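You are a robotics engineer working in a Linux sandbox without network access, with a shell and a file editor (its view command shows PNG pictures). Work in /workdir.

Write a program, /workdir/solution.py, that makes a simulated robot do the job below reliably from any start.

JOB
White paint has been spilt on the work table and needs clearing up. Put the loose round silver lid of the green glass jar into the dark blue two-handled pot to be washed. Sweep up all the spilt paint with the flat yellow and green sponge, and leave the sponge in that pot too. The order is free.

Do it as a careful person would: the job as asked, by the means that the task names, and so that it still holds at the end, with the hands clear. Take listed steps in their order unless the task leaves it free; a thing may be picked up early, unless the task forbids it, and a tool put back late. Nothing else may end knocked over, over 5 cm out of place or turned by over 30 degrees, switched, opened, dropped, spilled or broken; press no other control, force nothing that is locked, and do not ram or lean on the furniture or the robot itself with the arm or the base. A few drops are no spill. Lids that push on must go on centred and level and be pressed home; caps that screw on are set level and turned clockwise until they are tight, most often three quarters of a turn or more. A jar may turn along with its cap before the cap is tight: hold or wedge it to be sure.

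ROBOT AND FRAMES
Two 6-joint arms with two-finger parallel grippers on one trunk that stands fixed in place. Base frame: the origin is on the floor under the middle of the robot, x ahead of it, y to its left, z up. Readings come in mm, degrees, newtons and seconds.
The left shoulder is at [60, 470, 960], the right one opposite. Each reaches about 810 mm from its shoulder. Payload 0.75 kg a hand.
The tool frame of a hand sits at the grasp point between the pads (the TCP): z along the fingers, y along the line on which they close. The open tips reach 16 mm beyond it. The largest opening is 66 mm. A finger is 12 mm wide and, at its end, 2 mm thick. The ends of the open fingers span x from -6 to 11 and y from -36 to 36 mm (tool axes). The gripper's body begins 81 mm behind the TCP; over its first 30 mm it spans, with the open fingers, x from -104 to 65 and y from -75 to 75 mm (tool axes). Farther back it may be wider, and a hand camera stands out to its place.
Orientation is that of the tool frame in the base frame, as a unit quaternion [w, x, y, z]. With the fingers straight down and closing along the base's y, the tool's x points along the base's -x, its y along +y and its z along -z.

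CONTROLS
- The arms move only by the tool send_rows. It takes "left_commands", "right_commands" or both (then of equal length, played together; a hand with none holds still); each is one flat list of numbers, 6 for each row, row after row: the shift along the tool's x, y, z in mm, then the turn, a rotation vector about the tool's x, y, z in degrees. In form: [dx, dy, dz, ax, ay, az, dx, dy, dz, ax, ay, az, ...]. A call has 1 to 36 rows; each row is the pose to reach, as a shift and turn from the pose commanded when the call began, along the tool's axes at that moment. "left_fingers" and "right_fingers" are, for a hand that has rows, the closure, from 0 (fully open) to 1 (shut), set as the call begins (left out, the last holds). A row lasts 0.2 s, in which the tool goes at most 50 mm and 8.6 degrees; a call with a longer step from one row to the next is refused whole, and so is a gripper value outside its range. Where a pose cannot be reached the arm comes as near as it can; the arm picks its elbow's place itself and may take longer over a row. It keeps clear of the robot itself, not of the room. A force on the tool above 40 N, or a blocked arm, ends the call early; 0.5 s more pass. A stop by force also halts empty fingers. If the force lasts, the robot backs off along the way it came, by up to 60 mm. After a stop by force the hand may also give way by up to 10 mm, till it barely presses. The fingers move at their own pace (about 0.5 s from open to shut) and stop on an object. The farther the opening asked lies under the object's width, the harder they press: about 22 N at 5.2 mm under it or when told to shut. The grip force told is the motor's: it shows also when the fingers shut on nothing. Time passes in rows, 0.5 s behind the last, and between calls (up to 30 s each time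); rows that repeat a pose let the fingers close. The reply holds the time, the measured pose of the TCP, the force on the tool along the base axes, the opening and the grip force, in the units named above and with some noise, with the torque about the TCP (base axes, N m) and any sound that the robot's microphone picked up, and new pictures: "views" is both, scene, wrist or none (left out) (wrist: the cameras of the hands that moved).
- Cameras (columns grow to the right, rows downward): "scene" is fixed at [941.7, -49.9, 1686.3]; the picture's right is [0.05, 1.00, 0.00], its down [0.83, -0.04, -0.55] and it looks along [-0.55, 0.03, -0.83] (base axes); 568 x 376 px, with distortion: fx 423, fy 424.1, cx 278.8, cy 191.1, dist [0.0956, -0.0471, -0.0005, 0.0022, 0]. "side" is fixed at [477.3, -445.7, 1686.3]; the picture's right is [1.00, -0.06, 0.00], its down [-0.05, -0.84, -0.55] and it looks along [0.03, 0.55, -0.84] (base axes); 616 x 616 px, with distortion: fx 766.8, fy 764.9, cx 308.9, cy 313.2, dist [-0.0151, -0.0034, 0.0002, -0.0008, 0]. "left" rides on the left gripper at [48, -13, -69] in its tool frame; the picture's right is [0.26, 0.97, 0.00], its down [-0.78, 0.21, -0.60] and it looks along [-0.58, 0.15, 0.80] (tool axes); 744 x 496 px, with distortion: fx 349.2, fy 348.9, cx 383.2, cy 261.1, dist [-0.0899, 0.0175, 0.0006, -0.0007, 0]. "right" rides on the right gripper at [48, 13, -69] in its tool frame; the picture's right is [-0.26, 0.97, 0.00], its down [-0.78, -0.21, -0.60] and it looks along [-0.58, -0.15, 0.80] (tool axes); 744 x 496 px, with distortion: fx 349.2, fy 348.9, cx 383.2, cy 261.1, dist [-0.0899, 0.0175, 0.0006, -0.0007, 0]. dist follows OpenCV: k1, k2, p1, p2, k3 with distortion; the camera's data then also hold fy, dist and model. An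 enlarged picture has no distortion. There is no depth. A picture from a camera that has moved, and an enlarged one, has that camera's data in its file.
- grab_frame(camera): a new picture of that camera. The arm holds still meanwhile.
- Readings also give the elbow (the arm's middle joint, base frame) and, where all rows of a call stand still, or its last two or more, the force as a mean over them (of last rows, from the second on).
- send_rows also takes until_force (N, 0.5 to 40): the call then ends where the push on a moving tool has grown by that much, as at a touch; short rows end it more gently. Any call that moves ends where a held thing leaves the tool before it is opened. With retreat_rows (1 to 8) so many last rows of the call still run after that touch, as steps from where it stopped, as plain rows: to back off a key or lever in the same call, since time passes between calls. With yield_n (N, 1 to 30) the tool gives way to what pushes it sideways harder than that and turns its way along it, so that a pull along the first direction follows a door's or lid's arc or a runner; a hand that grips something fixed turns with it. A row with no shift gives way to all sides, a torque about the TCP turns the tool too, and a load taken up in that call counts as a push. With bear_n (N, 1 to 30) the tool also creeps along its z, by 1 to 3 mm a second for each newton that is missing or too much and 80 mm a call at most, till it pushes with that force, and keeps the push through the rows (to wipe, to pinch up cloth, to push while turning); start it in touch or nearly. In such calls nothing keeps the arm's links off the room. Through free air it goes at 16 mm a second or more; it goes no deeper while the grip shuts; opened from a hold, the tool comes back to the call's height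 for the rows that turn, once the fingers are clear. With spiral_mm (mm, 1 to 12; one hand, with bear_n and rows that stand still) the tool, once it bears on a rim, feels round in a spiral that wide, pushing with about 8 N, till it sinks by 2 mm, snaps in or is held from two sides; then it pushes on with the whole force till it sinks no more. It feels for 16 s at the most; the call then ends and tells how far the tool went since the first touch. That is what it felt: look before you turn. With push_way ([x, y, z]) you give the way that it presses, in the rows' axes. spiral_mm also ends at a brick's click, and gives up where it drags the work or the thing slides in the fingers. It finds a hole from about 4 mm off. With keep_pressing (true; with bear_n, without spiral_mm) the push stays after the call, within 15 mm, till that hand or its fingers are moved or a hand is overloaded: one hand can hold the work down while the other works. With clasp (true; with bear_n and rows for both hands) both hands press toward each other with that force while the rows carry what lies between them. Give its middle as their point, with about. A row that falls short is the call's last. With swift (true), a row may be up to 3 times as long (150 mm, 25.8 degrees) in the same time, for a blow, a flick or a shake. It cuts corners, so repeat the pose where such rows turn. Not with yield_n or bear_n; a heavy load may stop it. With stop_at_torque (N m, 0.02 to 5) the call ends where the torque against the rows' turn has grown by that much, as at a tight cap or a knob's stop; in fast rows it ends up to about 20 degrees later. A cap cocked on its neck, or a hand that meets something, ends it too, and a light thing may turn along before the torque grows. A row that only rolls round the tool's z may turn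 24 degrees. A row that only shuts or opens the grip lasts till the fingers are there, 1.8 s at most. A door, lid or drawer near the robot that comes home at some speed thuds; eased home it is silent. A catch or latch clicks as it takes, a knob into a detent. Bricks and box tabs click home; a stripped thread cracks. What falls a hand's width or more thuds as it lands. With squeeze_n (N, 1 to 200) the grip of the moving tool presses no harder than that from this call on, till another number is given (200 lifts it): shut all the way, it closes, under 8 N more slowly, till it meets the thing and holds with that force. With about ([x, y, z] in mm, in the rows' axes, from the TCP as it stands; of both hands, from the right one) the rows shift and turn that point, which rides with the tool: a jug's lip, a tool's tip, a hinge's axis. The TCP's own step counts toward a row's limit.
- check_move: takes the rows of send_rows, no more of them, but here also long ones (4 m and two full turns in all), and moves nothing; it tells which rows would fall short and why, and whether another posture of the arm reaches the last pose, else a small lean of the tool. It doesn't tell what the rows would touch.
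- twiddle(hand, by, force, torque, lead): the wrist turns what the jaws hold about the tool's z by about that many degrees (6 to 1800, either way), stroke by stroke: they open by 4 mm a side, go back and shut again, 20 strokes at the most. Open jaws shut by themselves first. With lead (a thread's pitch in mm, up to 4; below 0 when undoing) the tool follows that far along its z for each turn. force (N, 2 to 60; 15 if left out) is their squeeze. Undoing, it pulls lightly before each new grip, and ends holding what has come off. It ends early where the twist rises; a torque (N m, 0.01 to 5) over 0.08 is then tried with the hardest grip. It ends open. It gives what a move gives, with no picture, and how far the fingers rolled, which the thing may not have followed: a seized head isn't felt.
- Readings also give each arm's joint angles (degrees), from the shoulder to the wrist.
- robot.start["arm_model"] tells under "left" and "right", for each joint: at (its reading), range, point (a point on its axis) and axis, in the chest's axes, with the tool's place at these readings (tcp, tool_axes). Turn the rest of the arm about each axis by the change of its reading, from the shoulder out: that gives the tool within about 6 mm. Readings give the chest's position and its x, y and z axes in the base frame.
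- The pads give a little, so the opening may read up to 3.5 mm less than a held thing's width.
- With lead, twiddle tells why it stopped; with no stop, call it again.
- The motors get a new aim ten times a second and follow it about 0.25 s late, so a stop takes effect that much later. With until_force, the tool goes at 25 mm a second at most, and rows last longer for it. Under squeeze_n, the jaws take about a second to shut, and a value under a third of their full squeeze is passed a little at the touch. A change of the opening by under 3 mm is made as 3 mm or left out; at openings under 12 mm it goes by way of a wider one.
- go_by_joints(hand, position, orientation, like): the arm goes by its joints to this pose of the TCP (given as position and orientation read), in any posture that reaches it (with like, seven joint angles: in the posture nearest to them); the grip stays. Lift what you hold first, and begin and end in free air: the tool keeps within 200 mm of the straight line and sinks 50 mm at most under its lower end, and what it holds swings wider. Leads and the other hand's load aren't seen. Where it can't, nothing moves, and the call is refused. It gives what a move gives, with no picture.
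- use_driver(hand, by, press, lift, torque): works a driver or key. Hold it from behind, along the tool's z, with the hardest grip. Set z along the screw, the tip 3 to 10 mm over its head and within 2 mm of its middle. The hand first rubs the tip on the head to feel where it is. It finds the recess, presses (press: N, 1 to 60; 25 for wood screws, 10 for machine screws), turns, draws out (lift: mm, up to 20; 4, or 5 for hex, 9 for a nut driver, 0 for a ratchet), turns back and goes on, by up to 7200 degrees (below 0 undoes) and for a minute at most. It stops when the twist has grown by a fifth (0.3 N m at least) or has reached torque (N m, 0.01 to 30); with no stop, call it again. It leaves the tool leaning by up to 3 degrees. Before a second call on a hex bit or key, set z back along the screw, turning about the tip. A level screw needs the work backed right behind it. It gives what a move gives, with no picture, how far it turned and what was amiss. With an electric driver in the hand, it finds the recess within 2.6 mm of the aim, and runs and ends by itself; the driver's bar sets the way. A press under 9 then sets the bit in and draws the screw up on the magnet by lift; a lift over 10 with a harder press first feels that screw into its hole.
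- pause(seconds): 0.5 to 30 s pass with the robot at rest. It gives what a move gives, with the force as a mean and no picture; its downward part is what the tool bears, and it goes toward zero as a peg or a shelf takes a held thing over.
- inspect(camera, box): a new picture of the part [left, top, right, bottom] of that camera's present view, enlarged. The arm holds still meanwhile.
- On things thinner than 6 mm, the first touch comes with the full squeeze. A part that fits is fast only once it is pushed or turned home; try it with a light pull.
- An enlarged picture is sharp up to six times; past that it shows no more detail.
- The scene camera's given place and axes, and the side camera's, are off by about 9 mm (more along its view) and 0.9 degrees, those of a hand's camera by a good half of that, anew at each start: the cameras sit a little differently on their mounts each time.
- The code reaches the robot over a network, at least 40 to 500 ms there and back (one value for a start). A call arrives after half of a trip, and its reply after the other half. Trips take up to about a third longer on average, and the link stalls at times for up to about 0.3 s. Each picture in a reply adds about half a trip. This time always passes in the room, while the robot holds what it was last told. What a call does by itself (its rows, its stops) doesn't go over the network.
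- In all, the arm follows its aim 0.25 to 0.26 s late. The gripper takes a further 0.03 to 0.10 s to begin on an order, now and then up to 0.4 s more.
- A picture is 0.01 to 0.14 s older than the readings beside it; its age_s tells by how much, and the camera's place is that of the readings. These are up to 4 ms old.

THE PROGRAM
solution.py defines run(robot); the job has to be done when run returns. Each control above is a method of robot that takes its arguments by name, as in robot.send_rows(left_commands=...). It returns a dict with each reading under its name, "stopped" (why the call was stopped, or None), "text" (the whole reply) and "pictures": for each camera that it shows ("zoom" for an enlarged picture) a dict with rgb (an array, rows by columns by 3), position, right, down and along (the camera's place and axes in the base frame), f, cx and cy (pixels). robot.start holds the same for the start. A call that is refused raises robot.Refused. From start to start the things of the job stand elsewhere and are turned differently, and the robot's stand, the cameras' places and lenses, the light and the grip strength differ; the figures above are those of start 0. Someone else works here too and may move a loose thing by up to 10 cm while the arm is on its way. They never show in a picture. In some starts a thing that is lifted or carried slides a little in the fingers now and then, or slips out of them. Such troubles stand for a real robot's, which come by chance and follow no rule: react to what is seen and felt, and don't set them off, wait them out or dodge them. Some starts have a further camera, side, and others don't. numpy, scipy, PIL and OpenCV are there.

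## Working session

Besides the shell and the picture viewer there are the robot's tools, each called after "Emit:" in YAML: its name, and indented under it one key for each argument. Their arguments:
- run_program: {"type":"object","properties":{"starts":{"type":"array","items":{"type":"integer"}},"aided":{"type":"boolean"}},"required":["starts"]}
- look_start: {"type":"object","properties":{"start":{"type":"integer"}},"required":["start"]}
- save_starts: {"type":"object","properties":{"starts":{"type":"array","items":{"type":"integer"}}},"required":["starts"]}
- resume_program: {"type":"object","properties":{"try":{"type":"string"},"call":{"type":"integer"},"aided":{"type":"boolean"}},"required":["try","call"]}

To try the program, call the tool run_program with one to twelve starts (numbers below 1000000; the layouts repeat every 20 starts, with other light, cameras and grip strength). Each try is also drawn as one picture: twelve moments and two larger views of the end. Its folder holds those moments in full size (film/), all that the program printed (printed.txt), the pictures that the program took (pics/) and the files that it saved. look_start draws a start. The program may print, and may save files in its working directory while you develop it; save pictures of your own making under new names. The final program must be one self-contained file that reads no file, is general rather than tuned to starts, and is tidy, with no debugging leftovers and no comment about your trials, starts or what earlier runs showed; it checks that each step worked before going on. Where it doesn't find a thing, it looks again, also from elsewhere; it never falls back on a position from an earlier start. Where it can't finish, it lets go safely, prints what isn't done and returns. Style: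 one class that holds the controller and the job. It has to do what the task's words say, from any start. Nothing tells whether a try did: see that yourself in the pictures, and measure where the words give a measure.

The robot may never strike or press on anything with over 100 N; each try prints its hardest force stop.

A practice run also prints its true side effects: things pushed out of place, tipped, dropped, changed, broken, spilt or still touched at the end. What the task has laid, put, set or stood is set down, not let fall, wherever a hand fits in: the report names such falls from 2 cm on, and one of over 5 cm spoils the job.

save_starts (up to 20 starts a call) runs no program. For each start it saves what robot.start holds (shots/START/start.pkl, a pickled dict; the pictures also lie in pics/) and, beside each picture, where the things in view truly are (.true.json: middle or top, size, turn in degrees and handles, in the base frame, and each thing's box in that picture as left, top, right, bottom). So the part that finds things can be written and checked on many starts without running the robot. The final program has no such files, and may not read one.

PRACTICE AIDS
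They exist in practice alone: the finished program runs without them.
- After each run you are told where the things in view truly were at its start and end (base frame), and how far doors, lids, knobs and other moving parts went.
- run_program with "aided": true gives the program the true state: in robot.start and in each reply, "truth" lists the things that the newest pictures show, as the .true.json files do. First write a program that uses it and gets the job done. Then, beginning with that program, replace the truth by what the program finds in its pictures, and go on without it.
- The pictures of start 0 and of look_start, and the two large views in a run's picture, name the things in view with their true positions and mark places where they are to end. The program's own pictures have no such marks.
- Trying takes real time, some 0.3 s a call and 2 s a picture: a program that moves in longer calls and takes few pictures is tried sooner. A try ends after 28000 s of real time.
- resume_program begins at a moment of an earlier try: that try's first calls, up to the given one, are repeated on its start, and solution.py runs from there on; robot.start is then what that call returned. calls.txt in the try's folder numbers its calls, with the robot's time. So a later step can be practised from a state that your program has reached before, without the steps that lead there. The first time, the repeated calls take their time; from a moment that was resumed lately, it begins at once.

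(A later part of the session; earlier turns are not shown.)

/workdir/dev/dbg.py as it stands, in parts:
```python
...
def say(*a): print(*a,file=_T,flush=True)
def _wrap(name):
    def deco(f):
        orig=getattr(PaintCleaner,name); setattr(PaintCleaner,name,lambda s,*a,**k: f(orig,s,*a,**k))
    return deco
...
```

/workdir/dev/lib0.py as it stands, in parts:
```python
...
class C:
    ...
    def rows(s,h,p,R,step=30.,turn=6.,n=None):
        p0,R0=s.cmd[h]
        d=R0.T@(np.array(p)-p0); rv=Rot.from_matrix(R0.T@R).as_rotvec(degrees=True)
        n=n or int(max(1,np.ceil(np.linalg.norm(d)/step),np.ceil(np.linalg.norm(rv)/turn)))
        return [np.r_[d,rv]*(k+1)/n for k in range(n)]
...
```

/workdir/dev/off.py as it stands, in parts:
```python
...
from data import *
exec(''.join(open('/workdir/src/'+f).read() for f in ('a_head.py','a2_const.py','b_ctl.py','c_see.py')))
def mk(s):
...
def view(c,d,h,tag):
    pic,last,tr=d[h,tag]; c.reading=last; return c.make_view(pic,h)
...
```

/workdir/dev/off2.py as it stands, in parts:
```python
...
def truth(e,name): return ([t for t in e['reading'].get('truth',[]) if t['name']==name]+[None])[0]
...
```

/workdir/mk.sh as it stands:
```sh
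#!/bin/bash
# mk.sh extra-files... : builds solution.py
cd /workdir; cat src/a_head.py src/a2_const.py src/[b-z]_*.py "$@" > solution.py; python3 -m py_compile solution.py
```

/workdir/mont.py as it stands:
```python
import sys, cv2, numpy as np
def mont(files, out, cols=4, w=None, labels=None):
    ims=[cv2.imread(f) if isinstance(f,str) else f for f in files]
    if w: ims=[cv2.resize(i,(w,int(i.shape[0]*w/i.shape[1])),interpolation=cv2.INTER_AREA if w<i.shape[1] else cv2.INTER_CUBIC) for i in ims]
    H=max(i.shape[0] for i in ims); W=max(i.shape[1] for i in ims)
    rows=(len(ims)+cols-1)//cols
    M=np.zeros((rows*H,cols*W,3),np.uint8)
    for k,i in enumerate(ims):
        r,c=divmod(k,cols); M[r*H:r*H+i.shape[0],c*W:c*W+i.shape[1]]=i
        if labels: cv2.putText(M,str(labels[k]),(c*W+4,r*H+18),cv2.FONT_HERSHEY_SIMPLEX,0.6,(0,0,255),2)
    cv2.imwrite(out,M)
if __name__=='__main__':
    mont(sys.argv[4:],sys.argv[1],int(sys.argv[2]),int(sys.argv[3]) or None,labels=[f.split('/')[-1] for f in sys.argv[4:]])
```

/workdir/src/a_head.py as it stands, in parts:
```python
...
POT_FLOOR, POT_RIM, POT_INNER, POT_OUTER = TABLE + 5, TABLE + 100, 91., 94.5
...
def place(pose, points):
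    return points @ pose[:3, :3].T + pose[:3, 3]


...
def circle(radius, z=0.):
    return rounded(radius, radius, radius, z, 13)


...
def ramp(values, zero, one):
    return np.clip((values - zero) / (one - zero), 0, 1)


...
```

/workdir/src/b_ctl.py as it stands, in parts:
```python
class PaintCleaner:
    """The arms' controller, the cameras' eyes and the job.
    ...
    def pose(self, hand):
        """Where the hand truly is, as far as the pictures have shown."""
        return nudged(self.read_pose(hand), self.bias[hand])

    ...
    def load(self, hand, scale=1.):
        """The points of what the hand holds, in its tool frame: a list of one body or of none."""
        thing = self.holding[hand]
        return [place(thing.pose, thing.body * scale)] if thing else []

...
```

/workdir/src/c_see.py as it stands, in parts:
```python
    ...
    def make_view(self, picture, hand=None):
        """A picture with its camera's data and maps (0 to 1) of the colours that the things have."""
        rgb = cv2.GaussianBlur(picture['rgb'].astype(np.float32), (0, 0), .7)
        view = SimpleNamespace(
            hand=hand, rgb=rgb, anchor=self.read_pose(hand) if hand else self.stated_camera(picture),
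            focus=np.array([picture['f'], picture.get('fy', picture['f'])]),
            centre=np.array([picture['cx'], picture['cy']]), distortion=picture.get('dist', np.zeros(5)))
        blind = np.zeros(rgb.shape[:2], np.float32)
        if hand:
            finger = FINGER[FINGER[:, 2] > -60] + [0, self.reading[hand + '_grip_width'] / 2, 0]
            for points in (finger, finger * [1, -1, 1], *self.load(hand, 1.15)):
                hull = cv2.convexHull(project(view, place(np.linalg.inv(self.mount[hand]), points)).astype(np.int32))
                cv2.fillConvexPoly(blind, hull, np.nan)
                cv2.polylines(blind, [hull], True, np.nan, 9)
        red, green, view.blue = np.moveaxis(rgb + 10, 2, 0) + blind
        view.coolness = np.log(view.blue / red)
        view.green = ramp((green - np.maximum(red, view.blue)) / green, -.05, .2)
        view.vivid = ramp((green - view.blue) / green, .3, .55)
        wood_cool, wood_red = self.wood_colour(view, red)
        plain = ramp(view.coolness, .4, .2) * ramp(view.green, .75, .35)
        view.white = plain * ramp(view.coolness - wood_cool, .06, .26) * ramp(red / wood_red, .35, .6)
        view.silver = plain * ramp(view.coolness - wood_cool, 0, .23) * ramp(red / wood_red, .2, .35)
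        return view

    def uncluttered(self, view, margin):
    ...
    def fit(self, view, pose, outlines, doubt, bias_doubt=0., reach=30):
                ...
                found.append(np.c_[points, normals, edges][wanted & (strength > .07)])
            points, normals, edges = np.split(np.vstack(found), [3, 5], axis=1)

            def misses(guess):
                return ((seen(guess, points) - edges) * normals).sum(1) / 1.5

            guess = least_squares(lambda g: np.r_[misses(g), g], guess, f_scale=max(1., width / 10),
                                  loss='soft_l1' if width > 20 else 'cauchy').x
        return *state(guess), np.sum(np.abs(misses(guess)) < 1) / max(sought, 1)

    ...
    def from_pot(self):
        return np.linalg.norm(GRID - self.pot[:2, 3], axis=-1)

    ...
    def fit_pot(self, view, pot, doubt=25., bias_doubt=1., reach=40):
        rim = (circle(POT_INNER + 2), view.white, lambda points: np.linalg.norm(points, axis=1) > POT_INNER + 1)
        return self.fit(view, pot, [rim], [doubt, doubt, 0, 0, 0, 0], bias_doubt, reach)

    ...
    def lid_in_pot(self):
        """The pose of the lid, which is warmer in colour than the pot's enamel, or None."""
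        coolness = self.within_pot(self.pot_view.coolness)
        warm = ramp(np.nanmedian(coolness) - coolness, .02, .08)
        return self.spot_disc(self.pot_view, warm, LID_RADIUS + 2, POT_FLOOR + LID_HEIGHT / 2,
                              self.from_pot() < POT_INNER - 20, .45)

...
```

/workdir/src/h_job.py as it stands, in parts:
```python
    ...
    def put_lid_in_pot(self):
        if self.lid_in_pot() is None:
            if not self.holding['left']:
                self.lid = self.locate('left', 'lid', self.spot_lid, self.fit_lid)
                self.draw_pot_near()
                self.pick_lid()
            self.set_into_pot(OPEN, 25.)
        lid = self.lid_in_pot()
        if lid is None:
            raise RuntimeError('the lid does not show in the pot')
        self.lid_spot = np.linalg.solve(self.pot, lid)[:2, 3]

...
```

```bash
cd /workdir && python3 - <<'E'
from dev.ed import *
cut('c_see.py',"        plain = ramp(view.coolness, .4, .2)","        return view\n",'''        cool, light = view.coolness - wood_cool, red / wood_red
        plain = ramp(cool, .75, .55) * ramp(view.green, .75, .35)
        view.white = plain * ramp(cool, .06, .26) * ramp(light, .35, .6)
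        view.enamel = plain * ramp(cool, .06, .26) * ramp(light, .3, .9)
        view.silver = plain * ramp(cool, 0, .23) * ramp(light, .2, .35)
''')
sub('c_see.py',"rim = (circle(POT_INNER + 2), view.white,","rim = (circle(POT_INNER + 2), view.enamel,")
sub('c_see.py',"np.sum(np.abs(misses(guess)) < 1) /","np.sum(np.abs(misses(guess)) < 1.4) /")
E
python3 -m dev.t_all; python3 -m dev.t_lid3 | head -5; python3 -m dev.t_in2 023
```

```text
pot fixed 30 [0.43 0.51 0.64 0.69] [(0.43, ('015_start27', 0, None)), (0.51, ('015_start30', 0, None)), (0.52, ('023_start57', 0, None)), (0.54, ('023_start46', 0, None))]
pot spot 200 [0.59 0.66 0.74 0.83] [(0.59, ('022_start31', 40, 'left')), (0.59, ('023_start45', 40, 'left')), (0.59, ('022_start28', 43, 'left')), (0.6, ('021_start25', 37, 'left'))]
pot fit 200 [0.79 0.87 0.9  0.92] [(0.79, ('023_start50', 11, 'right')), (0.8, ('022_start29', 43, 'left')), (0.84, ('023_start43', 37, 'left')), (0.84, ('022_start28', 43, 'left'))]
paint 28 [0.62 0.78 0.8  0.81] [(0.62, ('021_start24', 13, 'right')), (0.78, ('022_start31', 13, 'right')), (0.8, ('023_start44', 21, 'right')), (0.8, ('021_start26', 13, 'right'))]
lid fit 77 [1. 1. 1. 1.] [(1.0, ('022_start21', 3, 'left')), (1.0, ('022_start21', 7, 'left')), (1.0, ('022_start21', 8, 'left')), (1.0, ('022_start33', 3, 'left'))]
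pot confirm 67 [0.3  0.76 0.86 0.96] [(0.3, ('022_start36', 4, 'left')), (0.35, ('022_start29', 4, 'left')), (0.4, ('023_start44', 4, 'left')), (0.75, ('023_start45', 39, 'left'))]
false ('016_start20', 10) None 1.00 [622. 160.] [590. 180.]
miss ('022_start40', 1) left 0.8423645320197044
miss ('022_start40', 62) left 1.0
[39, 1, 242, 0]
0 [590.0, 180.0, 867.0] [array([ 4., 12.]), None]
(np.False_, np.False_) 33 min [0. 0. 0.] max [47.4  0.   0.1] worst [('023_start50', 11, 'right')] [('023_start46', 5, 'left')]
(np.False_, np.True_) 2 min [55.4  0.  15. ] max [65.3  0.  17.7] worst [('023_start40', 115, 'left')] [('023_start40', 113, 'left')]
(np.True_, np.False_) 53 min [94.8  0.   0. ] max [99.8  0.   0.3] worst [('023_start42', 29, 'left')] [('023_start46', 19, 'left')]
(np.True_, np.True_) 21 min [42.7  0.   7.4] max [79.   0.  24.3] worst [('023_start42', 40, 'left')] [('023_start46', 39, 'left')]
```

```bash
cd /workdir && python3 - <<'E'
from dev.ed import *
sub('c_see.py',"self.from_pot() < POT_INNER - 20, .45)","self.from_pot() < POT_INNER - 20, .7)")
sub('h_job.py',"        if self.lid_in_pot() is None:\n","        if self.holding['left'] or self.lid_in_pot() is None:\n")
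E
cat > dev/t_slip.py <<'E'
from dev.off2 import *
for r in sorted(sum((glob.glob('runs/%s*/log.pkl'%p) for p in sys.argv[1:]),[])):
    r=r.split('/')[1]; l=load(r); o=[]
    for k,e in enumerate(l):
        for h,t in e['holding'].items():
            if not t: continue
            u=truth(e,{'lid':'jar lid','sponge':'sponge'}[t.name])
            if not u: continue
            c=PaintCleaner(SimpleNamespace(start=ST)); c.reading=e['reading']; c.bias=e['bias']
            d=place(np.linalg.inv(c.pose(h)),np.array(u['centre']))-place(t.pose,np.array([0,0,-7.5*(t.name=='lid')]))
            o.append('%s%s%d[%d %d %d]'%(h[0],t.name[0],k,*d.round())+('t%d'%u['tilt'] if 'tilt' in u else ''))
    print(r[4:],' '.join(o[:2]+o[2:][::2]))
E
python3 -m dev.t_slip 022 023 | cut -c1-260
```

```text
start21 ll9[-1 0 1]t1 ll10[-3 -3 5]t3 rs23[6 -4 4] rs25[7 -3 4] rs27[7 -4 5] rs29[7 -4 5] rs31[7 -3 5] rs33[15 1 2] ls35[-3 -2 2]
start28 ll10[0 3 2]t1 ll11[-5 -3 1]t9 rs24[7 6 4] rs26[7 6 5] rs28[7 5 6] rs30[6 6 5] rs32[6 5 5] rs34[7 5 5] rs36[10 9 10] ls38[-3 -7 3]
start29 ll14[-3 1 1]t1 ll15[-3 1 1]t1 ll16[-3 1 2]t1 ll18[0 9 1]t3 rs30[5 1 0] rs32[5 1 0] rs34[4 1 0] rs36[5 0 0] rs38[5 4 1] ls40[5 -3 7]
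start31 ll9[-4 1 3]t5 ll10[-6 6 4]t21 rs23[0 5 2] rs25[0 5 3] rs27[0 6 3] rs29[0 6 3] rs31[0 5 4] rs33[-1 6 4] rs35[-17 0 1] ls37[-3 -1 -2]
start32 ll9[-2 3 1]t5 ll10[-5 -2 4]t3 rs23[-2 -5 -2] rs25[-2 -4 -2] rs27[-2 -5 -2] rs29[-2 -5 -1] rs31[-2 -5 -2] rs33[-1 -4 -1] rs35[-14 -13 -3] ls37[-3 -1 -1]
start33 ll9[-4 -1 0]t5 ll10[1 1 -1]t4 rs23[0 3 -4] rs25[0 3 -3] rs27[1 3 -4] rs29[0 3 -3] rs31[1 3 -4] rs33[1 3 -4] rs35[-11 -8 -3] ls37[0 8 -5]
start35 ll9[-3 4 0]t5 ll10[-4 0 1]t3 rs23[4 3 0] rs25[5 2 0] rs27[5 2 0] rs29[4 2 0] rs31[4 2 0] rs33[-2 1 3] ls35[-7 5 1]
start36 ll14[-4 -1 0]t9 ll15[-3 -2 0]t9 ll16[-3 -2 1]t9 ll18[-3 2 1]t8 rs30[-5 -2 -3] rs32[-4 -2 -2] rs34[-5 -2 -2] rs36[-5 -1 -3] rs38[-9 -11 1] ls40[0 0 -6]
start38 ll9[-2 2 0]t5 ll10[-4 4 2]t20 rs23[4 -3 -1] rs25[4 -3 -1] rs27[3 -3 -1] rs29[3 -2 -1] rs31[4 -2 0] rs33[3 -2 -1] rs35[13 3 2] ls37[-2 0 -3]
start40 rs68[4 4 4] rs69[4 4 4] rs70[4 5 4] rs72[4 4 4] rs74[4 4 4] rs76[4 5 4] rs78[5 5 11] ls80[-6 -5 0]
start40 ll9[-1 0 -1]t1 ll10[-1 -1 -1]t1 ll11[-1 -1 -1]t1 ll13[-1 0 -1]t1 ll15[-1 0 -1]t1 ll17[-1 0 -1]t2 ll19[-1 0 -1]t2 ll21[-1 0 -2]t2 ll23[-1 0 -2]t2 ll25[-1 0 -2]t2 ll27[-1 0 -1]t2 ll29[-1 0 -1]t2 ll31[-1 0 -1]t2 ll33[-1 0 -1]t2 ll35[-1 0 -1]t2 ll37[-1 0 -
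start41 ll9[-3 1 0]t5 ll10[-4 -1 1]t2 rs23[6 -3 6] rs25[5 -3 5] rs27[5 -3 6] rs29[5 -3 6] rs31[6 -3 6] rs33[16 2 6] ls35[-3 -3 5]
start42 ll10[-2 -2 1]t4 ll11[-3 0 3]t12 rs24[-2 -4 -6] rs26[-3 -4 -7] rs28[-3 -4 -7] rs30[-3 -5 -7] rs32[-3 -5 -8] rs34[-15 -14 -7] ls36[0 -7 8]
start43 ll9[-2 0 1]t5 ll10[-2 -2 1]t1 rs21[0 -6 -3] rs23[-1 -5 -3] rs25[0 -6 -2] rs27[-1 -7 -2] rs29[0 -6 -3] rs31[-6 -13 -4] ls33[-3 -4 -2]
start44 ll14[-1 -1 0]t0 ll15[-2 0 0]t0 ll16[-2 -1 0]t1 ll18[13 12 -10]t0 rs30[12 10 7] rs32[12 11 7] rs34[12 11 7] rs36[12 10 7] rs38[20 22 16] ls40[-1 -3 -1]
start45 ll10[-3 1 1]t5 ll11[-3 -2 1]t5 rs24[1 0 -1] rs26[1 0 -1] rs28[1 0 -1] rs30[1 0 0] rs32[1 0 0] rs34[-9 -4 -2] ls36[-1 1 1]
start46 ll9[-2 -3 1]t5 ll10[-4 -7 3]t10 rs25[3 6 4] rs27[2 6 4] rs29[3 6 4] rs31[2 6 5] rs33[3 6 5] rs35[9 11 12] ls37[-5 -5 3]
start47 ll9[-1 -4 1]t4 ll10[0 -4 0]t4 rs23[-1 -3 -6] rs25[0 -3 -6] rs27[-3 -2 -6] rs29[-2 -3 -6] rs31[-2 -3 -6] rs33[-25 -13 -9] ls35[-2 0 4]
start50 ll9[-3 0 2]t1 ll10[-3 0 1]t1 ll11[-3 0 2]t1 ll13[-1 4 -2]t4 rs25[1 0 3] rs27[1 1 4] rs29[1 0 4] rs31[1 0 4] rs33[5 -1 8] ls35[-4 -2 -4]
start54 ll10[-3 -3 2]t5 ll11[-3 -1 2]t8 rs24[2 5 4] rs26[2 4 4] rs28[1 4 4] rs30[1 4 3] rs32[1 5 4] rs34[-3 3 2] ls36[-4 0 -4]
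start57 ll9[-2 2 2]t19 ll10[2 1 2]t25 rs23[2 3 6] rs25[3 3 6] rs27[2 4 6] rs29[3 3 6] rs31[2 3 6] rs33[1 1 9] ls35[-3 4 -4]
start59 ll9[-3 1 0]t6 ll10[-8 -2 1]t22 rs23[2 -4 0] rs25[2 -4 0] rs27[1 -3 -1] rs29[2 -4 0] rs31[2 -4 -1] rs33[1 -4 0] rs35[6 -3 0] ls37[-1 -2 -1]
```

```bash
cd /workdir && cat > dev/t_moved.py <<'E'
from dev.off2 import *
for r in sorted(sum((glob.glob('runs/%s*/log.pkl'%p) for p in sys.argv[1:]),[])):
    r=r.split('/')[1]; l=load(r); o=[]
    for name,short in (('jar lid','lid'),('sponge','sponge'),('pigment jar',''),('enamel dye pot','pot')):
        last=None
        for k,e in enumerate(l):
            if any(t and t.name==short for t in e['holding'].values()) or (short=='pot' and k>4): break
            u=truth(e,name)
            if not u: continue
            p=np.array(u['centre'])
            if last is not None and np.linalg.norm(p-last)>12: o.append('%s v%d %s'%(name,k,(p-last)))
            last=p
    if o: print(r,o)
E
python3 -m dev.t_moved 01 02 2>&1 | cut -c1-220; python3 mont.py view/a.png 2 620 runs/023_start57/v{08,09,10,11}.jpg; grep -n -A14 "send 0 w 5" runs/023_start57/dbg.txt | cut -c1-140
```

```text
Traceback (most recent call last):
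  File "/workdir/dev/t_moved.py", line 7, in <module>
    if any(t and t.name==short for t in e['holding'].values()) or (short=='pot' and k>4): break
                                        ~^^^^^^^^^^^
TypeError: tuple indices must be integers or slices, not str
30:   62 l send 0 w 56.5 33.3
31-   64 l to [590. 232. 910. -75.  22.   3.] e [-1.1  0.4  0.2] 0.4 Fz -7.1 w 56.5 32.6
32-   68 l to [ 557.  101. 1050.  -37.   40.    0.] e [-0.2 -0.8 -2.7] 0.5 Fz -3.8 w 56.5 32.9
33-      fit v09 [585.5  77.3 960.    0.    0.   -4. ] d [-4.  -0.2  0. ] bias [ 0.5 -1.9  3.6] q 0.85
34-   77 l to [628.  83. 910. -49.  34.  20.] e [ 0.4 -1.2 -0.4] 0.1 Fz -0.9 w 56.5 32.6
35-   79 l to [627.  84. 895. -48.  33.  20.] e [ 0.1 -1.4  3.7] 0.5 Fz 5.4 w 56.5 33.1
36-release lid [633.1  83.1 882.7] 865.0 reach 572 D 659
37-   82 l send 66 w 65.9 0.0
38-   86 l to [ 627.   83. 1020.  -51.   43.   23.] e [ 0.7  0.8 -1.1] 0.2 Fz -4.9 w 65.9 0.0
39-   88 l send 66 w 65.9 0.1
40-   91 l to [ 469.  112. 1072.  -42.   16.   -0.] e [-0.6  1.2  0.8] 0.6 Fz -8.1 w 65.9 0.1
41-      match [580.  78.] 0 0.90
42-      fit v12 [589.6  77.8 960.    0.    0.    0. ] d [ 9.6 -0.2  0. ] bias [-2.8 -1.6  1.4] q 0.88
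43-      match [632.  86.] 0 0.99
44-   98 r to [ 551. -243. 1061.   26.   16.    0.] e [ 0.5 -0.4 -5.6] 0.8 Fz -6.4 w 65.9 0.0
```

View /workdir/view/a.png

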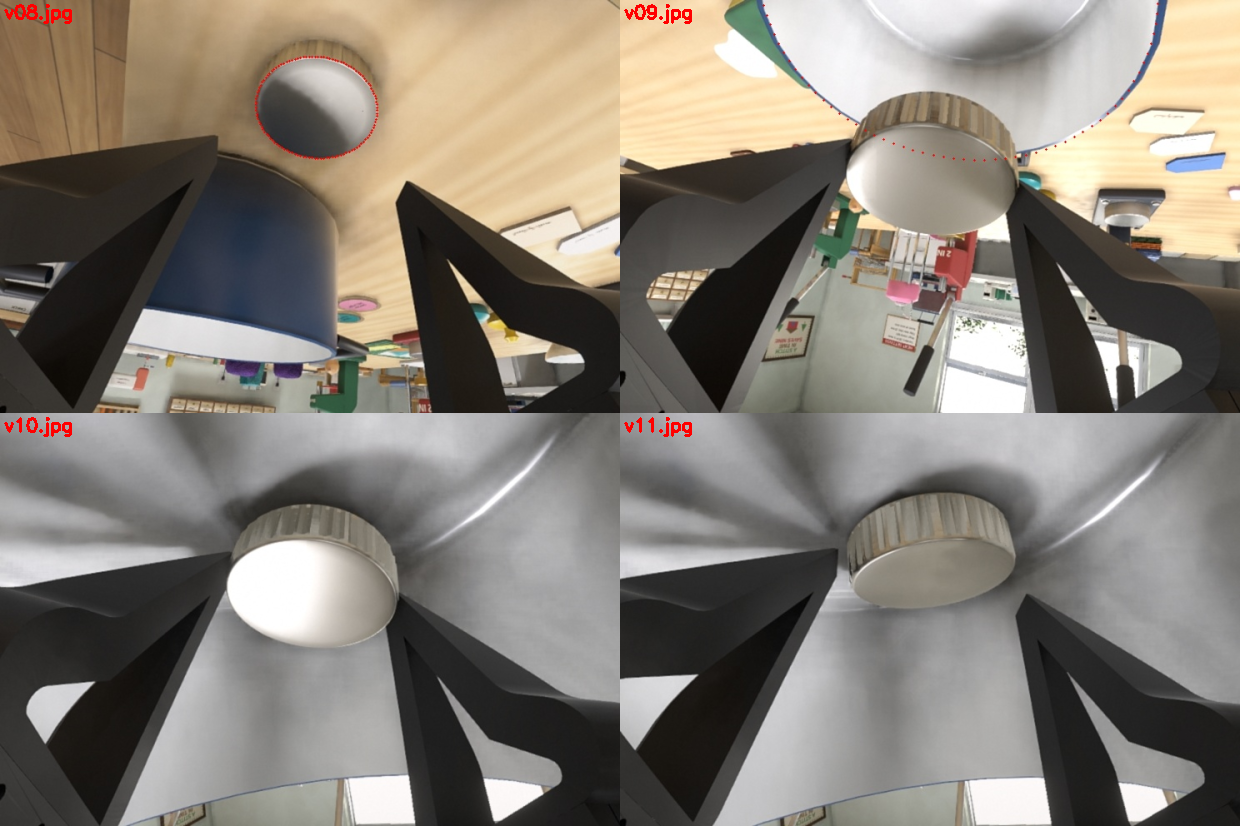

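```bash
cd /workdir && python3 -m dev.t_moved 014 015 016 017 018 019 02 2>&1 | cut -c1-220; grep -il "thud\|slid\|left the tool" runs/02[23]*/dbg.txt | wc -l; grep -ih "thud\|sound\|heard" runs/02[23]*/dbg.txt | cut -c1-150 | sort | uniq -c | sort -rn | head; grep -h "left the tool" runs/02[23]*/dbg.txt | cut -c7-60 | cut -d' ' -f1-3 | sort | uniq -c
```

```text
Traceback (most recent call last):
  File "/workdir/dev/t_moved.py", line 7, in <module>
    if any(t and t.name==short for t in e['holding'].values()) or (short=='pot' and k>4): break
       ~~~^^^^^^^^^^^^^^^^^^^^^^^^^^^^^^^^^^^^^^^^^^^^^^^^^^^^
  File "/workdir/dev/t_moved.py", line 7, in <genexpr>
    if any(t and t.name==short for t in e['holding'].values()) or (short=='pot' and k>4): break
                 ^^^^^^
AttributeError: 'str' object has no attribute 'name'
17
      3 l send 10
     19 r send 36
      9 r send None
```

```bash
cd /workdir && sed -i "s/t and t.name==short/t and getattr(t,'name',t)==short/" dev/t_moved.py && python3 -m dev.t_moved 015 016 017 018 019 02 2>&1 | cut -c1-220; grep -h -B2 -A2 "r send None" runs/02[23]*/dbg.txt | cut -c1-170 | head -24
```

```text
018_start21 ['enamel dye pot v4 [-41.  25.   0.]']
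018_start27 ['enamel dye pot v4 [-40.  23.   3.]']
018_start30 ['enamel dye pot v4 [-40.  24.   2.]']
019_start21 ['enamel dye pot v4 [-41.  24.   4.]']
019_start30 ['enamel dye pot v4 [-39.  23.   0.]']
022_start29 ['enamel dye pot v4 [61. 36.  0.]']
022_start36 ['enamel dye pot v4 [57. 34.  0.]']
022_start40 ['jar lid v62 [-1. 36.  0.]', 'sponge v10 [ -9. -23.   0.]']
023_start44 ['enamel dye pot v4 [68. 32.  0.]']
      fit v12 [586.8  73.4 960.    0.    0.    0. ] d [ 4.8 -4.6  0. ] bias [-1.2 -0.2  1.6] q 0.96
      match [626.  46.] 0 0.94
   98 r send None w 66.0 0.1 stops so far: 1, the hardest at 40 N
   98 r to [ 552. -242. 1061.   26.   16.    0.] e [ 0.2  0.6 -3. ] 0.9 Fz -9.6 w 66.0 0.1
   99 r send None w 66.0 0.0 stops so far: 1, the hardest at 40 N
      match [ 608. -196.] 0 0.81
  101 r send None w 66.0 0.1 stops so far: 1, the hardest at 40 N
  101 r to [ 550. -243. 1057.   26.   18.    0.] e [ 1.3 -1.1 -1. ] 0.3 Fz 8.8 w 66.0 0.1
  102 r send None w 66.0 0.1 stops so far: 1, the hardest at 40 N
      match [622. -88.] 4 1.00
  106 r send None w 66.0 0.1 stops so far: 1, the hardest at 40 N
  106 r to [ 580. -131.  982.   34.   28.    0.] e [-2.3 -1.  -1.8] 0.3 Fz -4.2 w 66.0 0.1
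  107 r send None w 66.0 0.0 stops so far: 1, the hardest at 40 N
      match [626. -90.] 4 1.00
      fit v15 [635.3 -84.  876.    0.    0.  -11.6] d [9.3 6.  0. ] bias [ 0.   1.1 -2.1] q 0.91
--
      fit v17 [584.1 120.3 960.    0.    0.    0. ] d [ 2.1 -1.7  0. ] bias [-1.3 -0.3  1.7] q 0.95
way (0, 50, 7) 0.0 [np.float64(26.879202189918132), np.float64(41.125534854664345)]
  138 r send None w 66.0 0.0 stops so far: 1, the hardest at 40 N
  138 r to [590. -83. 937. -28.  48.  21.] e [ 0.7  0.7 -3.1] 0.4 Fz -0.6 w 66.0 0.0
  139 r send None w 66.0 0.1 stops so far: 1, the hardest at 40 N
      fit v18 [636.3 -91.5 876.    0.    0.  -13.5] d [ 1.  -7.5  0. ] bias [ 2.4  1.  -1.8] q 0.96
  141 r send None w 66.0 0.0 stops so far: 1, the hardest at 40 N
  141 r to [600. -84. 905. -30.  48.  21.] e [-0.2  0.9  2.3] 0.2 Fz 6.8 w 66.0 0.0
```

```bash
cd /workdir && cat > dev/fault.py <<'E'

# ======== fault injection: the fingers open for a moment in mid-move
_F={}
_PLAN=[('left','lid',1,.9),('left','lid',2,.5),('left','lid',2,.75),('right','sponge',1,.9),('right','sponge',2,.6),('right','sponge',4,.6),('right','sponge','handover',.9),('left','sponge',1,.3),('left','sponge',1,.9)]
@_wrap('take_on')
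def _(o,s,*a): o(s,*a); _F['n']=0
@_wrap('hand_over')
def _(o,s): _F['ho']=0; return o(s)
@_wrap('send')
def _(o,s,h,rows,closure=None,**k):
    if 'plan' not in _F:
        _F['plan']=_PLAN[_PICK(s.robot.start)]; print('fault',_F['plan'])
    hand,name,when,share=_F['plan']; t=s.holding[h]
    if closure is not None: _F[h]=closure
    if not _F.get('done') and h==hand and t and t.name==name and len(rows)>4 and closure is None:
        _F['n']+=1
        if 'ho' in _F: _F['ho']+=1
        if _F['n']==when or (when=='handover' and _F.get('ho')==3):
            _F['done']=1; o(s,h,rows[:max(1,int(share*len(rows)))])
            print('dropped at',s.pose(h)[:3,3].round()); say('DROP')
            o(s,h,np.zeros((3,6)),max(0,1-(s.reading[h+'_grip_width']+25)/66)); o(s,h,np.zeros((4,6)),_F[h])
            s.reading=s.robot.grab_frame(camera='scene')
            for u in s.reading.get('truth',[]):
                if u['name'] in('jar lid','sponge'): say('LIES',u)
            cv2.imwrite('drop.jpg',s.reading['pictures']['scene']['rgb'][...,::-1])
            return False
    return o(s,h,rows,closure,**k)
E
cat > dev/pick.py <<'E'
import os as _os, re as _re
def _PICK(start):
    m=_re.search(r'start(\d+)',_os.getcwd()); say('cwd',_os.getcwd())
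    return (int(m.group(1)) if m else int(start['left_position'][0]*10))%len(_PLAN)
E
./mk.sh dev/dbg.py dev/fault.py dev/pick.py
```

```text
(no output)
```

Emit:
run_program:
  starts: [63,64,65,66,67,68,69,70,71,40]
  aided: true

```text
start 63: the program ran to its end; ended at 73 s after 30 calls; force stops 0; side effects: none; picture: runs/024_start63/film.png
truly, at the start (base frame, mm): jar lid middle [590.0, 280.0, 867.0], turned 90.0 degrees; enamel dye pot middle [655.0, 120.0, 910.0], turned -180.0 degrees; sponge middle [586.0, -32.0, 876.0]
truly, at the end (base frame, mm): jar lid middle [591.0, 279.0, 867.0], turned 88.0 degrees; enamel dye pot middle [609.0, 117.0, 910.0], turned 178.0 degrees; sponge middle [586.0, -32.0, 876.0]; pigment jar middle [691.0, 316.0, 914.0], turned 164.0 degrees; plywood hang tag middle [800.0, 279.0, 862.0], turned -101.0 degrees; plywood hang tag middle [850.0, 309.0, 862.0], turned -79.0 degrees; plywood hang tag middle [900.0, 339.0, 862.0], turned -75.0 degrees; badge blank middle [810.0, 30.0, 863.0], turned -90.0 degrees; embossing folder middle [840.0, 520.0, 862.0], turned 90.0 degrees; pattern weight middle [950.0, 110.0, 880.0], turned -144.0 degrees; badge blank middle [840.0, -45.0, 863.0], turned -90.0 degrees; tailor chalk middle [988.0, 427.0, 864.0], turned 147.0 degrees; embossing folder middle [840.0, 650.0, 862.0], turned 90.0 degrees
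fault ('left', 'lid', 1, 0.9)
dropped at [588. 280. 911.]
EXC KeyError('left_position') [('run', 1196), ('do_job', 1191), ('attempt', 1170), ('put_lid_in_pot', 1105), ('pick_lid', 976), ('lift', 358), ('pose', 283), ('read_pose', 276)]

start 64: the program ran to its end; ended at 65 s after 32 calls; force stops 0; side effects: jar/cap was dropped, not set down; jar lid was let fall 12 cm into its place; picture: runs/024_start64/film.png
truly, at the start (base frame, mm): jar lid middle [590.0, 230.0, 867.0], turned 90.0 degrees; enamel dye pot middle [636.0, 70.0, 910.0], turned 2.0 degrees; sponge middle [600.0, -90.0, 876.0]
truly, at the end (base frame, mm): jar lid middle [646.0, 183.0, 867.0], turned -151.0 degrees; enamel dye pot middle [588.0, 76.0, 910.0], turned -1.0 degrees; sponge middle [600.0, -90.0, 876.0]; pigment jar middle [740.0, 355.0, 914.0], turned 76.0 degrees; plywood hang tag middle [800.0, 229.0, 862.0], turned -101.0 degrees; plywood hang tag middle [850.0, 259.0, 862.0], turned -79.0 degrees; badge blank middle [810.0, -20.0, 863.0], turned -90.0 degrees; plywood hang tag middle [900.0, 289.0, 862.0], turned -75.0 degrees; embossing folder middle [840.0, 470.0, 862.0], turned 90.0 degrees; badge blank middle [840.0, -95.0, 863.0], turned -90.0 degrees; pattern weight middle [950.0, 60.0, 880.0], turned -144.0 degrees
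fault ('left', 'lid', 2, 0.5)
dropped at [ 578.  195. 1002.]
EXC KeyError('left_position') [('run', 1196), ('do_job', 1191), ('attempt', 1170), ('put_lid_in_pot', 1106), ('set_into_pot', 1082), ('travel', 723), ('pose', 283), ('read_pose', 276)]

start 65: the program ran to its end; ended at 79 s after 33 calls; force stops 0; side effects: dye pot was pushed out of place; jar/cap was dropped, not set down; jar lid was let fall 15 cm into its place; picture: runs/024_start65/film.png
truly, at the start (base frame, mm): jar lid middle [590.0, 230.0, 867.0], turned 90.0 degrees; enamel dye pot middle [655.0, 70.0, 910.0], turned -180.0 degrees; sponge middle [600.0, -90.0, 876.0]
truly, at the end (base frame, mm): jar lid middle [559.0, 116.0, 871.0], turned 80.0 degrees; enamel dye pot middle [586.0, 79.0, 910.0], turned 179.0 degrees; sponge middle [600.0, -90.0, 876.0]; plywood hang tag middle [800.0, 229.0, 862.0], turned -101.0 degrees; badge blank middle [810.0, -20.0, 863.0], turned -90.0 degrees; plywood hang tag middle [850.0, 259.0, 862.0], turned -79.0 degrees; badge blank middle [840.0, -95.0, 863.0], turned -90.0 degrees; pigment jar middle [722.0, 470.0, 914.0], turned -10.0 degrees; badge blank middle [810.0, -170.0, 863.0], turned -90.0 degrees; plywood hang tag middle [900.0, 289.0, 862.0], turned -75.0 degrees; pattern weight middle [950.0, 60.0, 880.0], turned -144.0 degrees
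fault ('left', 'lid', 2, 0.75)
dropped at [ 553.  122. 1038.]
EXC KeyError('left_position') [('run', 1196), ('do_job', 1191), ('attempt', 1170), ('put_lid_in_pot', 1106), ('set_into_pot', 1082), ('travel', 723), ('pose', 283), ('read_pose', 276)]

start 66: the program ran to its end; ended at 159 s after 75 calls; force stops 0; side effects: dye pot was pushed out of place; sponge is still touched; picture: runs/024_start66/film.png
truly, at the start (base frame, mm): jar lid middle [590.0, 230.0, 867.0], turned 90.0 degrees; enamel dye pot middle [655.0, 70.0, 910.0], turned -180.0 degrees; sponge middle [638.0, -85.0, 876.0]
truly, at the end (base frame, mm): jar lid middle [622.0, 57.0, 871.0], turned 86.0 degrees; enamel dye pot middle [585.0, 88.0, 910.0], turned 178.0 degrees; sponge middle [640.0, -80.0, 877.0]; badge blank middle [810.0, -20.0, 863.0], turned -90.0 degrees; badge blank middle [810.0, -170.0, 863.0], turned -90.0 degrees; badge blank middle [840.0, -95.0, 863.0], turned -90.0 degrees; coat button middle [800.0, -285.0, 862.0], turned 142.0 degrees; coat button middle [835.0, -285.0, 862.0], turned -48.0 degrees; coat button middle [800.0, -320.0, 862.0], turned 56.0 degrees; coat button middle [835.0, -320.0, 862.0], turned 165.0 degrees; plywood hang tag middle [800.0, 229.0, 862.0], turned -101.0 degrees; pattern weight middle [950.0, 60.0, 880.0], turned -144.0 degrees; pigment jar middle [604.0, 450.0, 914.0], turned -80.0 degrees; rubber stamp middle [950.0, -290.0, 899.0], turned -100.0 degrees; plywood hang tag middle [850.0, 259.0, 862.0], turned -79.0 degrees; badge press ram middle [1048.0, -100.0, 972.0], slid to -0.0 (shut 0.0, open 42.0)
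truly, parts that move: badge press ram slides from 0 (shut) to 42 (open) mm: -0 at the start, -0 to -0 on the way, -0 at the end
fault ('right', 'sponge', 1, 0.9)
dropped at [612. -89. 907.]
EXC KeyError('right_position') [('run', 1196), ('do_job', 1191), ('attempt', 1170), ('clear_up_paint', 1116), ('pick_sponge', 874), ('lift', 358), ('pose', 283), ('read_pose', 276)]

start 67: the program ran to its end; ended at 155 s after 71 calls; force stops 0; side effects: dye pot was pushed out of place; sponge is still touched; picture: runs/024_start67/film.png
truly, at the start (base frame, mm): jar lid middle [590.0, 230.0, 867.0], turned 90.0 degrees; enamel dye pot middle [682.0, 67.0, 910.0], turned -178.0 degrees; sponge middle [600.0, -90.0, 876.0]
truly, at the end (base frame, mm): jar lid middle [624.0, 64.0, 871.0], turned 87.0 degrees; enamel dye pot middle [586.0, 102.0, 910.0], turned 178.0 degrees; sponge middle [614.0, -123.0, 877.0]; badge blank middle [810.0, -170.0, 863.0], turned -90.0 degrees; badge blank middle [810.0, -20.0, 863.0], turned -90.0 degrees; badge blank middle [840.0, -95.0, 863.0], turned -90.0 degrees; coat button middle [800.0, -285.0, 862.0], turned 142.0 degrees; coat button middle [800.0, -320.0, 862.0], turned 56.0 degrees; coat button middle [835.0, -285.0, 862.0], turned -48.0 degrees; coat button middle [835.0, -320.0, 862.0], turned 165.0 degrees; pigment jar middle [693.0, 395.0, 914.0], turned 125.0 degrees; rubber stamp middle [950.0, -290.0, 899.0], turned -100.0 degrees; plywood hang tag middle [800.0, 229.0, 862.0], turned -101.0 degrees; pattern weight middle [950.0, 60.0, 880.0], turned -144.0 degrees; leather fob middle [845.0, -480.0, 863.0], turned 87.0 degrees
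fault ('right', 'sponge', 2, 0.6)
dropped at [ 587. -115.  907.]
EXC KeyError('right_position') [('run', 1196), ('do_job', 1191), ('attempt', 1170), ('clear_up_paint', 1119), ('wipe', 899), ('travel', 723), ('pose', 283), ('read_pose', 276)]

start 68: the program ran to its end; ended at 253 s after 95 calls; force stops 0; side effects: dye pot was pushed out of place; sponge is still touched; picture: runs/024_start68/film.png
truly, at the start (base frame, mm): jar lid middle [590.0, 230.0, 867.0], turned 90.0 degrees; enamel dye pot middle [639.0, 71.0, 910.0], turned -174.0 degrees; sponge middle [600.0, -90.0, 876.0]
truly, at the end (base frame, mm): jar lid middle [668.0, 114.0, 871.0], turned 70.0 degrees; enamel dye pot middle [626.0, 145.0, 910.0], turned -177.0 degrees; sponge middle [615.0, -166.0, 876.0]; badge blank middle [810.0, -170.0, 863.0], turned -90.0 degrees; coat button middle [800.0, -285.0, 862.0], turned 142.0 degrees; pigment jar middle [624.0, 331.0, 914.0], turned 86.0 degrees; badge blank middle [840.0, -95.0, 863.0], turned -90.0 degrees; coat button middle [800.0, -320.0, 862.0], turned 56.0 degrees; badge blank middle [810.0, -20.0, 863.0], turned -90.0 degrees; coat button middle [835.0, -285.0, 862.0], turned -48.0 degrees; coat button middle [835.0, -320.0, 862.0], turned 165.0 degrees; plywood hang tag middle [800.0, 229.0, 862.0], turned -101.0 degrees; rubber stamp middle [950.0, -290.0, 899.0], turned -100.0 degrees; leather fob middle [800.0, -500.0, 863.0], turned 90.0 degrees; leather fob middle [845.0, -480.0, 863.0], turned 87.0 degrees; leather fob middle [890.0, -460.0, 863.0], turned 101.0 degrees
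fault ('right', 'sponge', 4, 0.6)
Trouble: the pot is not where it was.
dropped at [ 584. -166.  888.]
EXC KeyError('right_position') [('run', 1196), ('do_job', 1191), ('attempt', 1170), ('clear_up_paint', 1119), ('wipe', 900), ('pose', 283), ('read_pose', 276)]

start 69: the program ran to its end; ended at 395 s after 155 calls; force stops 0; side effects: none; picture: runs/024_start69/film.png
truly, at the start (base frame, mm): jar lid middle [590.0, 230.0, 867.0], turned 90.0 degrees; enamel dye pot middle [655.0, 70.0, 910.0], turned -180.0 degrees; sponge middle [642.0, -82.0, 876.0]
truly, at the end (base frame, mm): jar lid middle [737.0, 80.0, 871.0], turned 83.0 degrees; enamel dye pot middle [694.0, 110.0, 910.0], turned 175.0 degrees; sponge middle [692.0, 111.0, 905.0]; pigment jar middle [717.0, 352.0, 914.0], turned -158.0 degrees; coat button middle [800.0, -285.0, 862.0], turned 142.0 degrees; coat button middle [800.0, -320.0, 862.0], turned 56.0 degrees; plywood hang tag middle [800.0, 229.0, 862.0], turned -101.0 degrees; coat button middle [835.0, -285.0, 862.0], turned -48.0 degrees; coat button middle [835.0, -320.0, 862.0], turned 165.0 degrees; badge blank middle [810.0, -170.0, 863.0], turned -90.0 degrees; plywood hang tag middle [850.0, 259.0, 862.0], turned -79.0 degrees; leather fob middle [800.0, -500.0, 863.0], turned 90.0 degrees; embossing folder middle [840.0, 470.0, 862.0], turned 90.0 degrees; plywood hang tag middle [900.0, 289.0, 862.0], turned -75.0 degrees; leather fob middle [845.0, -480.0, 863.0], turned 87.0 degrees; badge blank middle [840.0, -95.0, 863.0], turned -90.0 degrees
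truly, parts that move: badge press ram slides from 0 (shut) to 42 (open) mm: -0 at the start, -0 to -0 on the way, -0 at the end
fault ('right', 'sponge', 'handover', 0.9)
Trouble: the pot is not where it was.
The job is done.

start 70: the program ran to its end; ended at 281 s after 113 calls; force stops 0; side effects: dye pot was pushed out of place; picture: runs/024_start70/film.png
truly, at the start (base frame, mm): jar lid middle [590.0, 180.0, 867.0], turned 90.0 degrees; enamel dye pot middle [634.0, 4.0, 910.0], turned 0.0 degrees; sponge middle [641.0, -144.0, 876.0]
truly, at the end (base frame, mm): jar lid middle [636.0, 104.0, 871.0], turned 85.0 degrees; enamel dye pot middle [592.0, 95.0, 910.0], turned -4.0 degrees; sponge middle [636.0, -24.0, 895.0]; coat button middle [800.0, -335.0, 862.0], turned 142.0 degrees; coat button middle [800.0, -370.0, 862.0], turned 56.0 degrees; badge blank middle [810.0, -70.0, 863.0], turned -90.0 degrees; badge blank middle [810.0, -220.0, 863.0], turned -90.0 degrees; coat button middle [835.0, -335.0, 862.0], turned -48.0 degrees; coat button middle [835.0, -370.0, 862.0], turned 165.0 degrees; plywood hang tag middle [800.0, 179.0, 862.0], turned -101.0 degrees; badge blank middle [840.0, -145.0, 863.0], turned -90.0 degrees; plywood hang tag middle [850.0, 209.0, 862.0], turned -79.0 degrees; leather fob middle [800.0, -550.0, 863.0], turned 90.0 degrees; leather fob middle [845.0, -530.0, 863.0], turned 87.0 degrees; rubber stamp middle [950.0, -340.0, 899.0], turned -100.0 degrees; pattern weight middle [950.0, 10.0, 880.0], turned -144.0 degrees
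truly, parts that move: badge press ram slides from 0 (shut) to 42 (open) mm: -0 at the start, -0 to -0 on the way, -0 at the end
fault ('left', 'sponge', 1, 0.3)
dropped at [ 574.   17. 1048.]
EXC KeyError('left_position') [('run', 1196), ('do_job', 1191), ('attempt', 1170), ('put_sponge_in_pot', 1135), ('set_into_pot', 1082), ('travel', 723), ('pose', 283), ('read_pose', 276)]

start 71: the program ran to its end; ended at 331 s after 129 calls; force stops 0; side effects: dye pot was pushed out of place; picture: runs/024_start71/film.png
truly, at the start (base frame, mm): jar lid middle [590.0, 230.0, 867.0], turned 90.0 degrees; enamel dye pot middle [655.0, 70.0, 910.0], turned -180.0 degrees; sponge middle [600.0, -90.0, 876.0]
truly, at the end (base frame, mm): jar lid middle [659.0, 99.0, 871.0], turned 66.0 degrees; enamel dye pot middle [601.0, 103.0, 910.0], turned 178.0 degrees; sponge middle [571.0, 93.0, 896.0]; coat button middle [800.0, -285.0, 862.0], turned 142.0 degrees; coat button middle [800.0, -320.0, 862.0], turned 56.0 degrees; coat button middle [835.0, -285.0, 862.0], turned -48.0 degrees; coat button middle [835.0, -320.0, 862.0], turned 165.0 degrees; badge blank middle [810.0, -170.0, 863.0], turned -90.0 degrees; plywood hang tag middle [800.0, 229.0, 862.0], turned -101.0 degrees; badge blank middle [810.0, -20.0, 863.0], turned -90.0 degrees; leather fob middle [800.0, -500.0, 863.0], turned 90.0 degrees; leather fob middle [845.0, -480.0, 863.0], turned 87.0 degrees; pigment jar middle [682.0, 437.0, 914.0], turned -67.0 degrees; plywood hang tag middle [850.0, 259.0, 862.0], turned -79.0 degrees; badge blank middle [840.0, -95.0, 863.0], turned -90.0 degrees; leather fob middle [890.0, -460.0, 863.0], turned 101.0 degrees
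truly, parts that move: hole punch ram slides from 0 (shut) to 42 (open) mm: -0 at the start, -0 to -0 on the way, -0 at the end; hole punch lever turns from 0 (shut) to 43 (open) degrees: -0 at the start, -0 to -0 on the way, -0 at the end
fault ('left', 'sponge', 1, 0.9)
dropped at [ 562.  115. 1060.]
EXC KeyError('left_position') [('run', 1196), ('do_job', 1191), ('attempt', 1170), ('put_sponge_in_pot', 1135), ('set_into_pot', 1082), ('travel', 723), ('pose', 283), ('read_pose', 276)]

start 40: the program ran to its end; ended at 201 s after 78 calls; force stops 0; side effects: dye pot was pushed out of place; picture: runs/024_start40/film.png
truly, at the start (base frame, mm): jar lid middle [590.0, 180.0, 867.0], turned 90.0 degrees; enamel dye pot middle [611.0, 17.0, 910.0], turned 174.0 degrees; sponge middle [600.0, -140.0, 876.0]
truly, at the end (base frame, mm): jar lid middle [634.0, 104.0, 871.0], turned 81.0 degrees; enamel dye pot middle [593.0, 93.0, 910.0], turned 172.0 degrees; sponge middle [606.0, -182.0, 876.0]; badge blank middle [810.0, -220.0, 863.0], turned -90.0 degrees; badge blank middle [810.0, -70.0, 863.0], turned -90.0 degrees; badge blank middle [840.0, -145.0, 863.0], turned -90.0 degrees; coat button middle [800.0, -335.0, 862.0], turned 142.0 degrees; coat button middle [800.0, -370.0, 862.0], turned 56.0 degrees; coat button middle [835.0, -335.0, 862.0], turned -48.0 degrees; pigment jar middle [714.0, 214.0, 914.0], turned 19.0 degrees; coat button middle [835.0, -370.0, 862.0], turned 165.0 degrees; rubber stamp middle [950.0, -340.0, 899.0], turned -100.0 degrees; plywood hang tag middle [800.0, 179.0, 862.0], turned -101.0 degrees; pattern weight middle [950.0, 10.0, 880.0], turned -144.0 degrees; leather fob middle [800.0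, -550.0, 863.0], turned 90.0 degrees
fault ('right', 'sponge', 2, 0.6)
dropped at [ 581. -172.  910.]
EXC KeyError('right_position') [('run', 1196), ('do_job', 1191), ('attempt', 1170), ('clear_up_paint', 1119), ('wipe', 899), ('travel', 723), ('pose', 283), ('read_pose', 276)]
```

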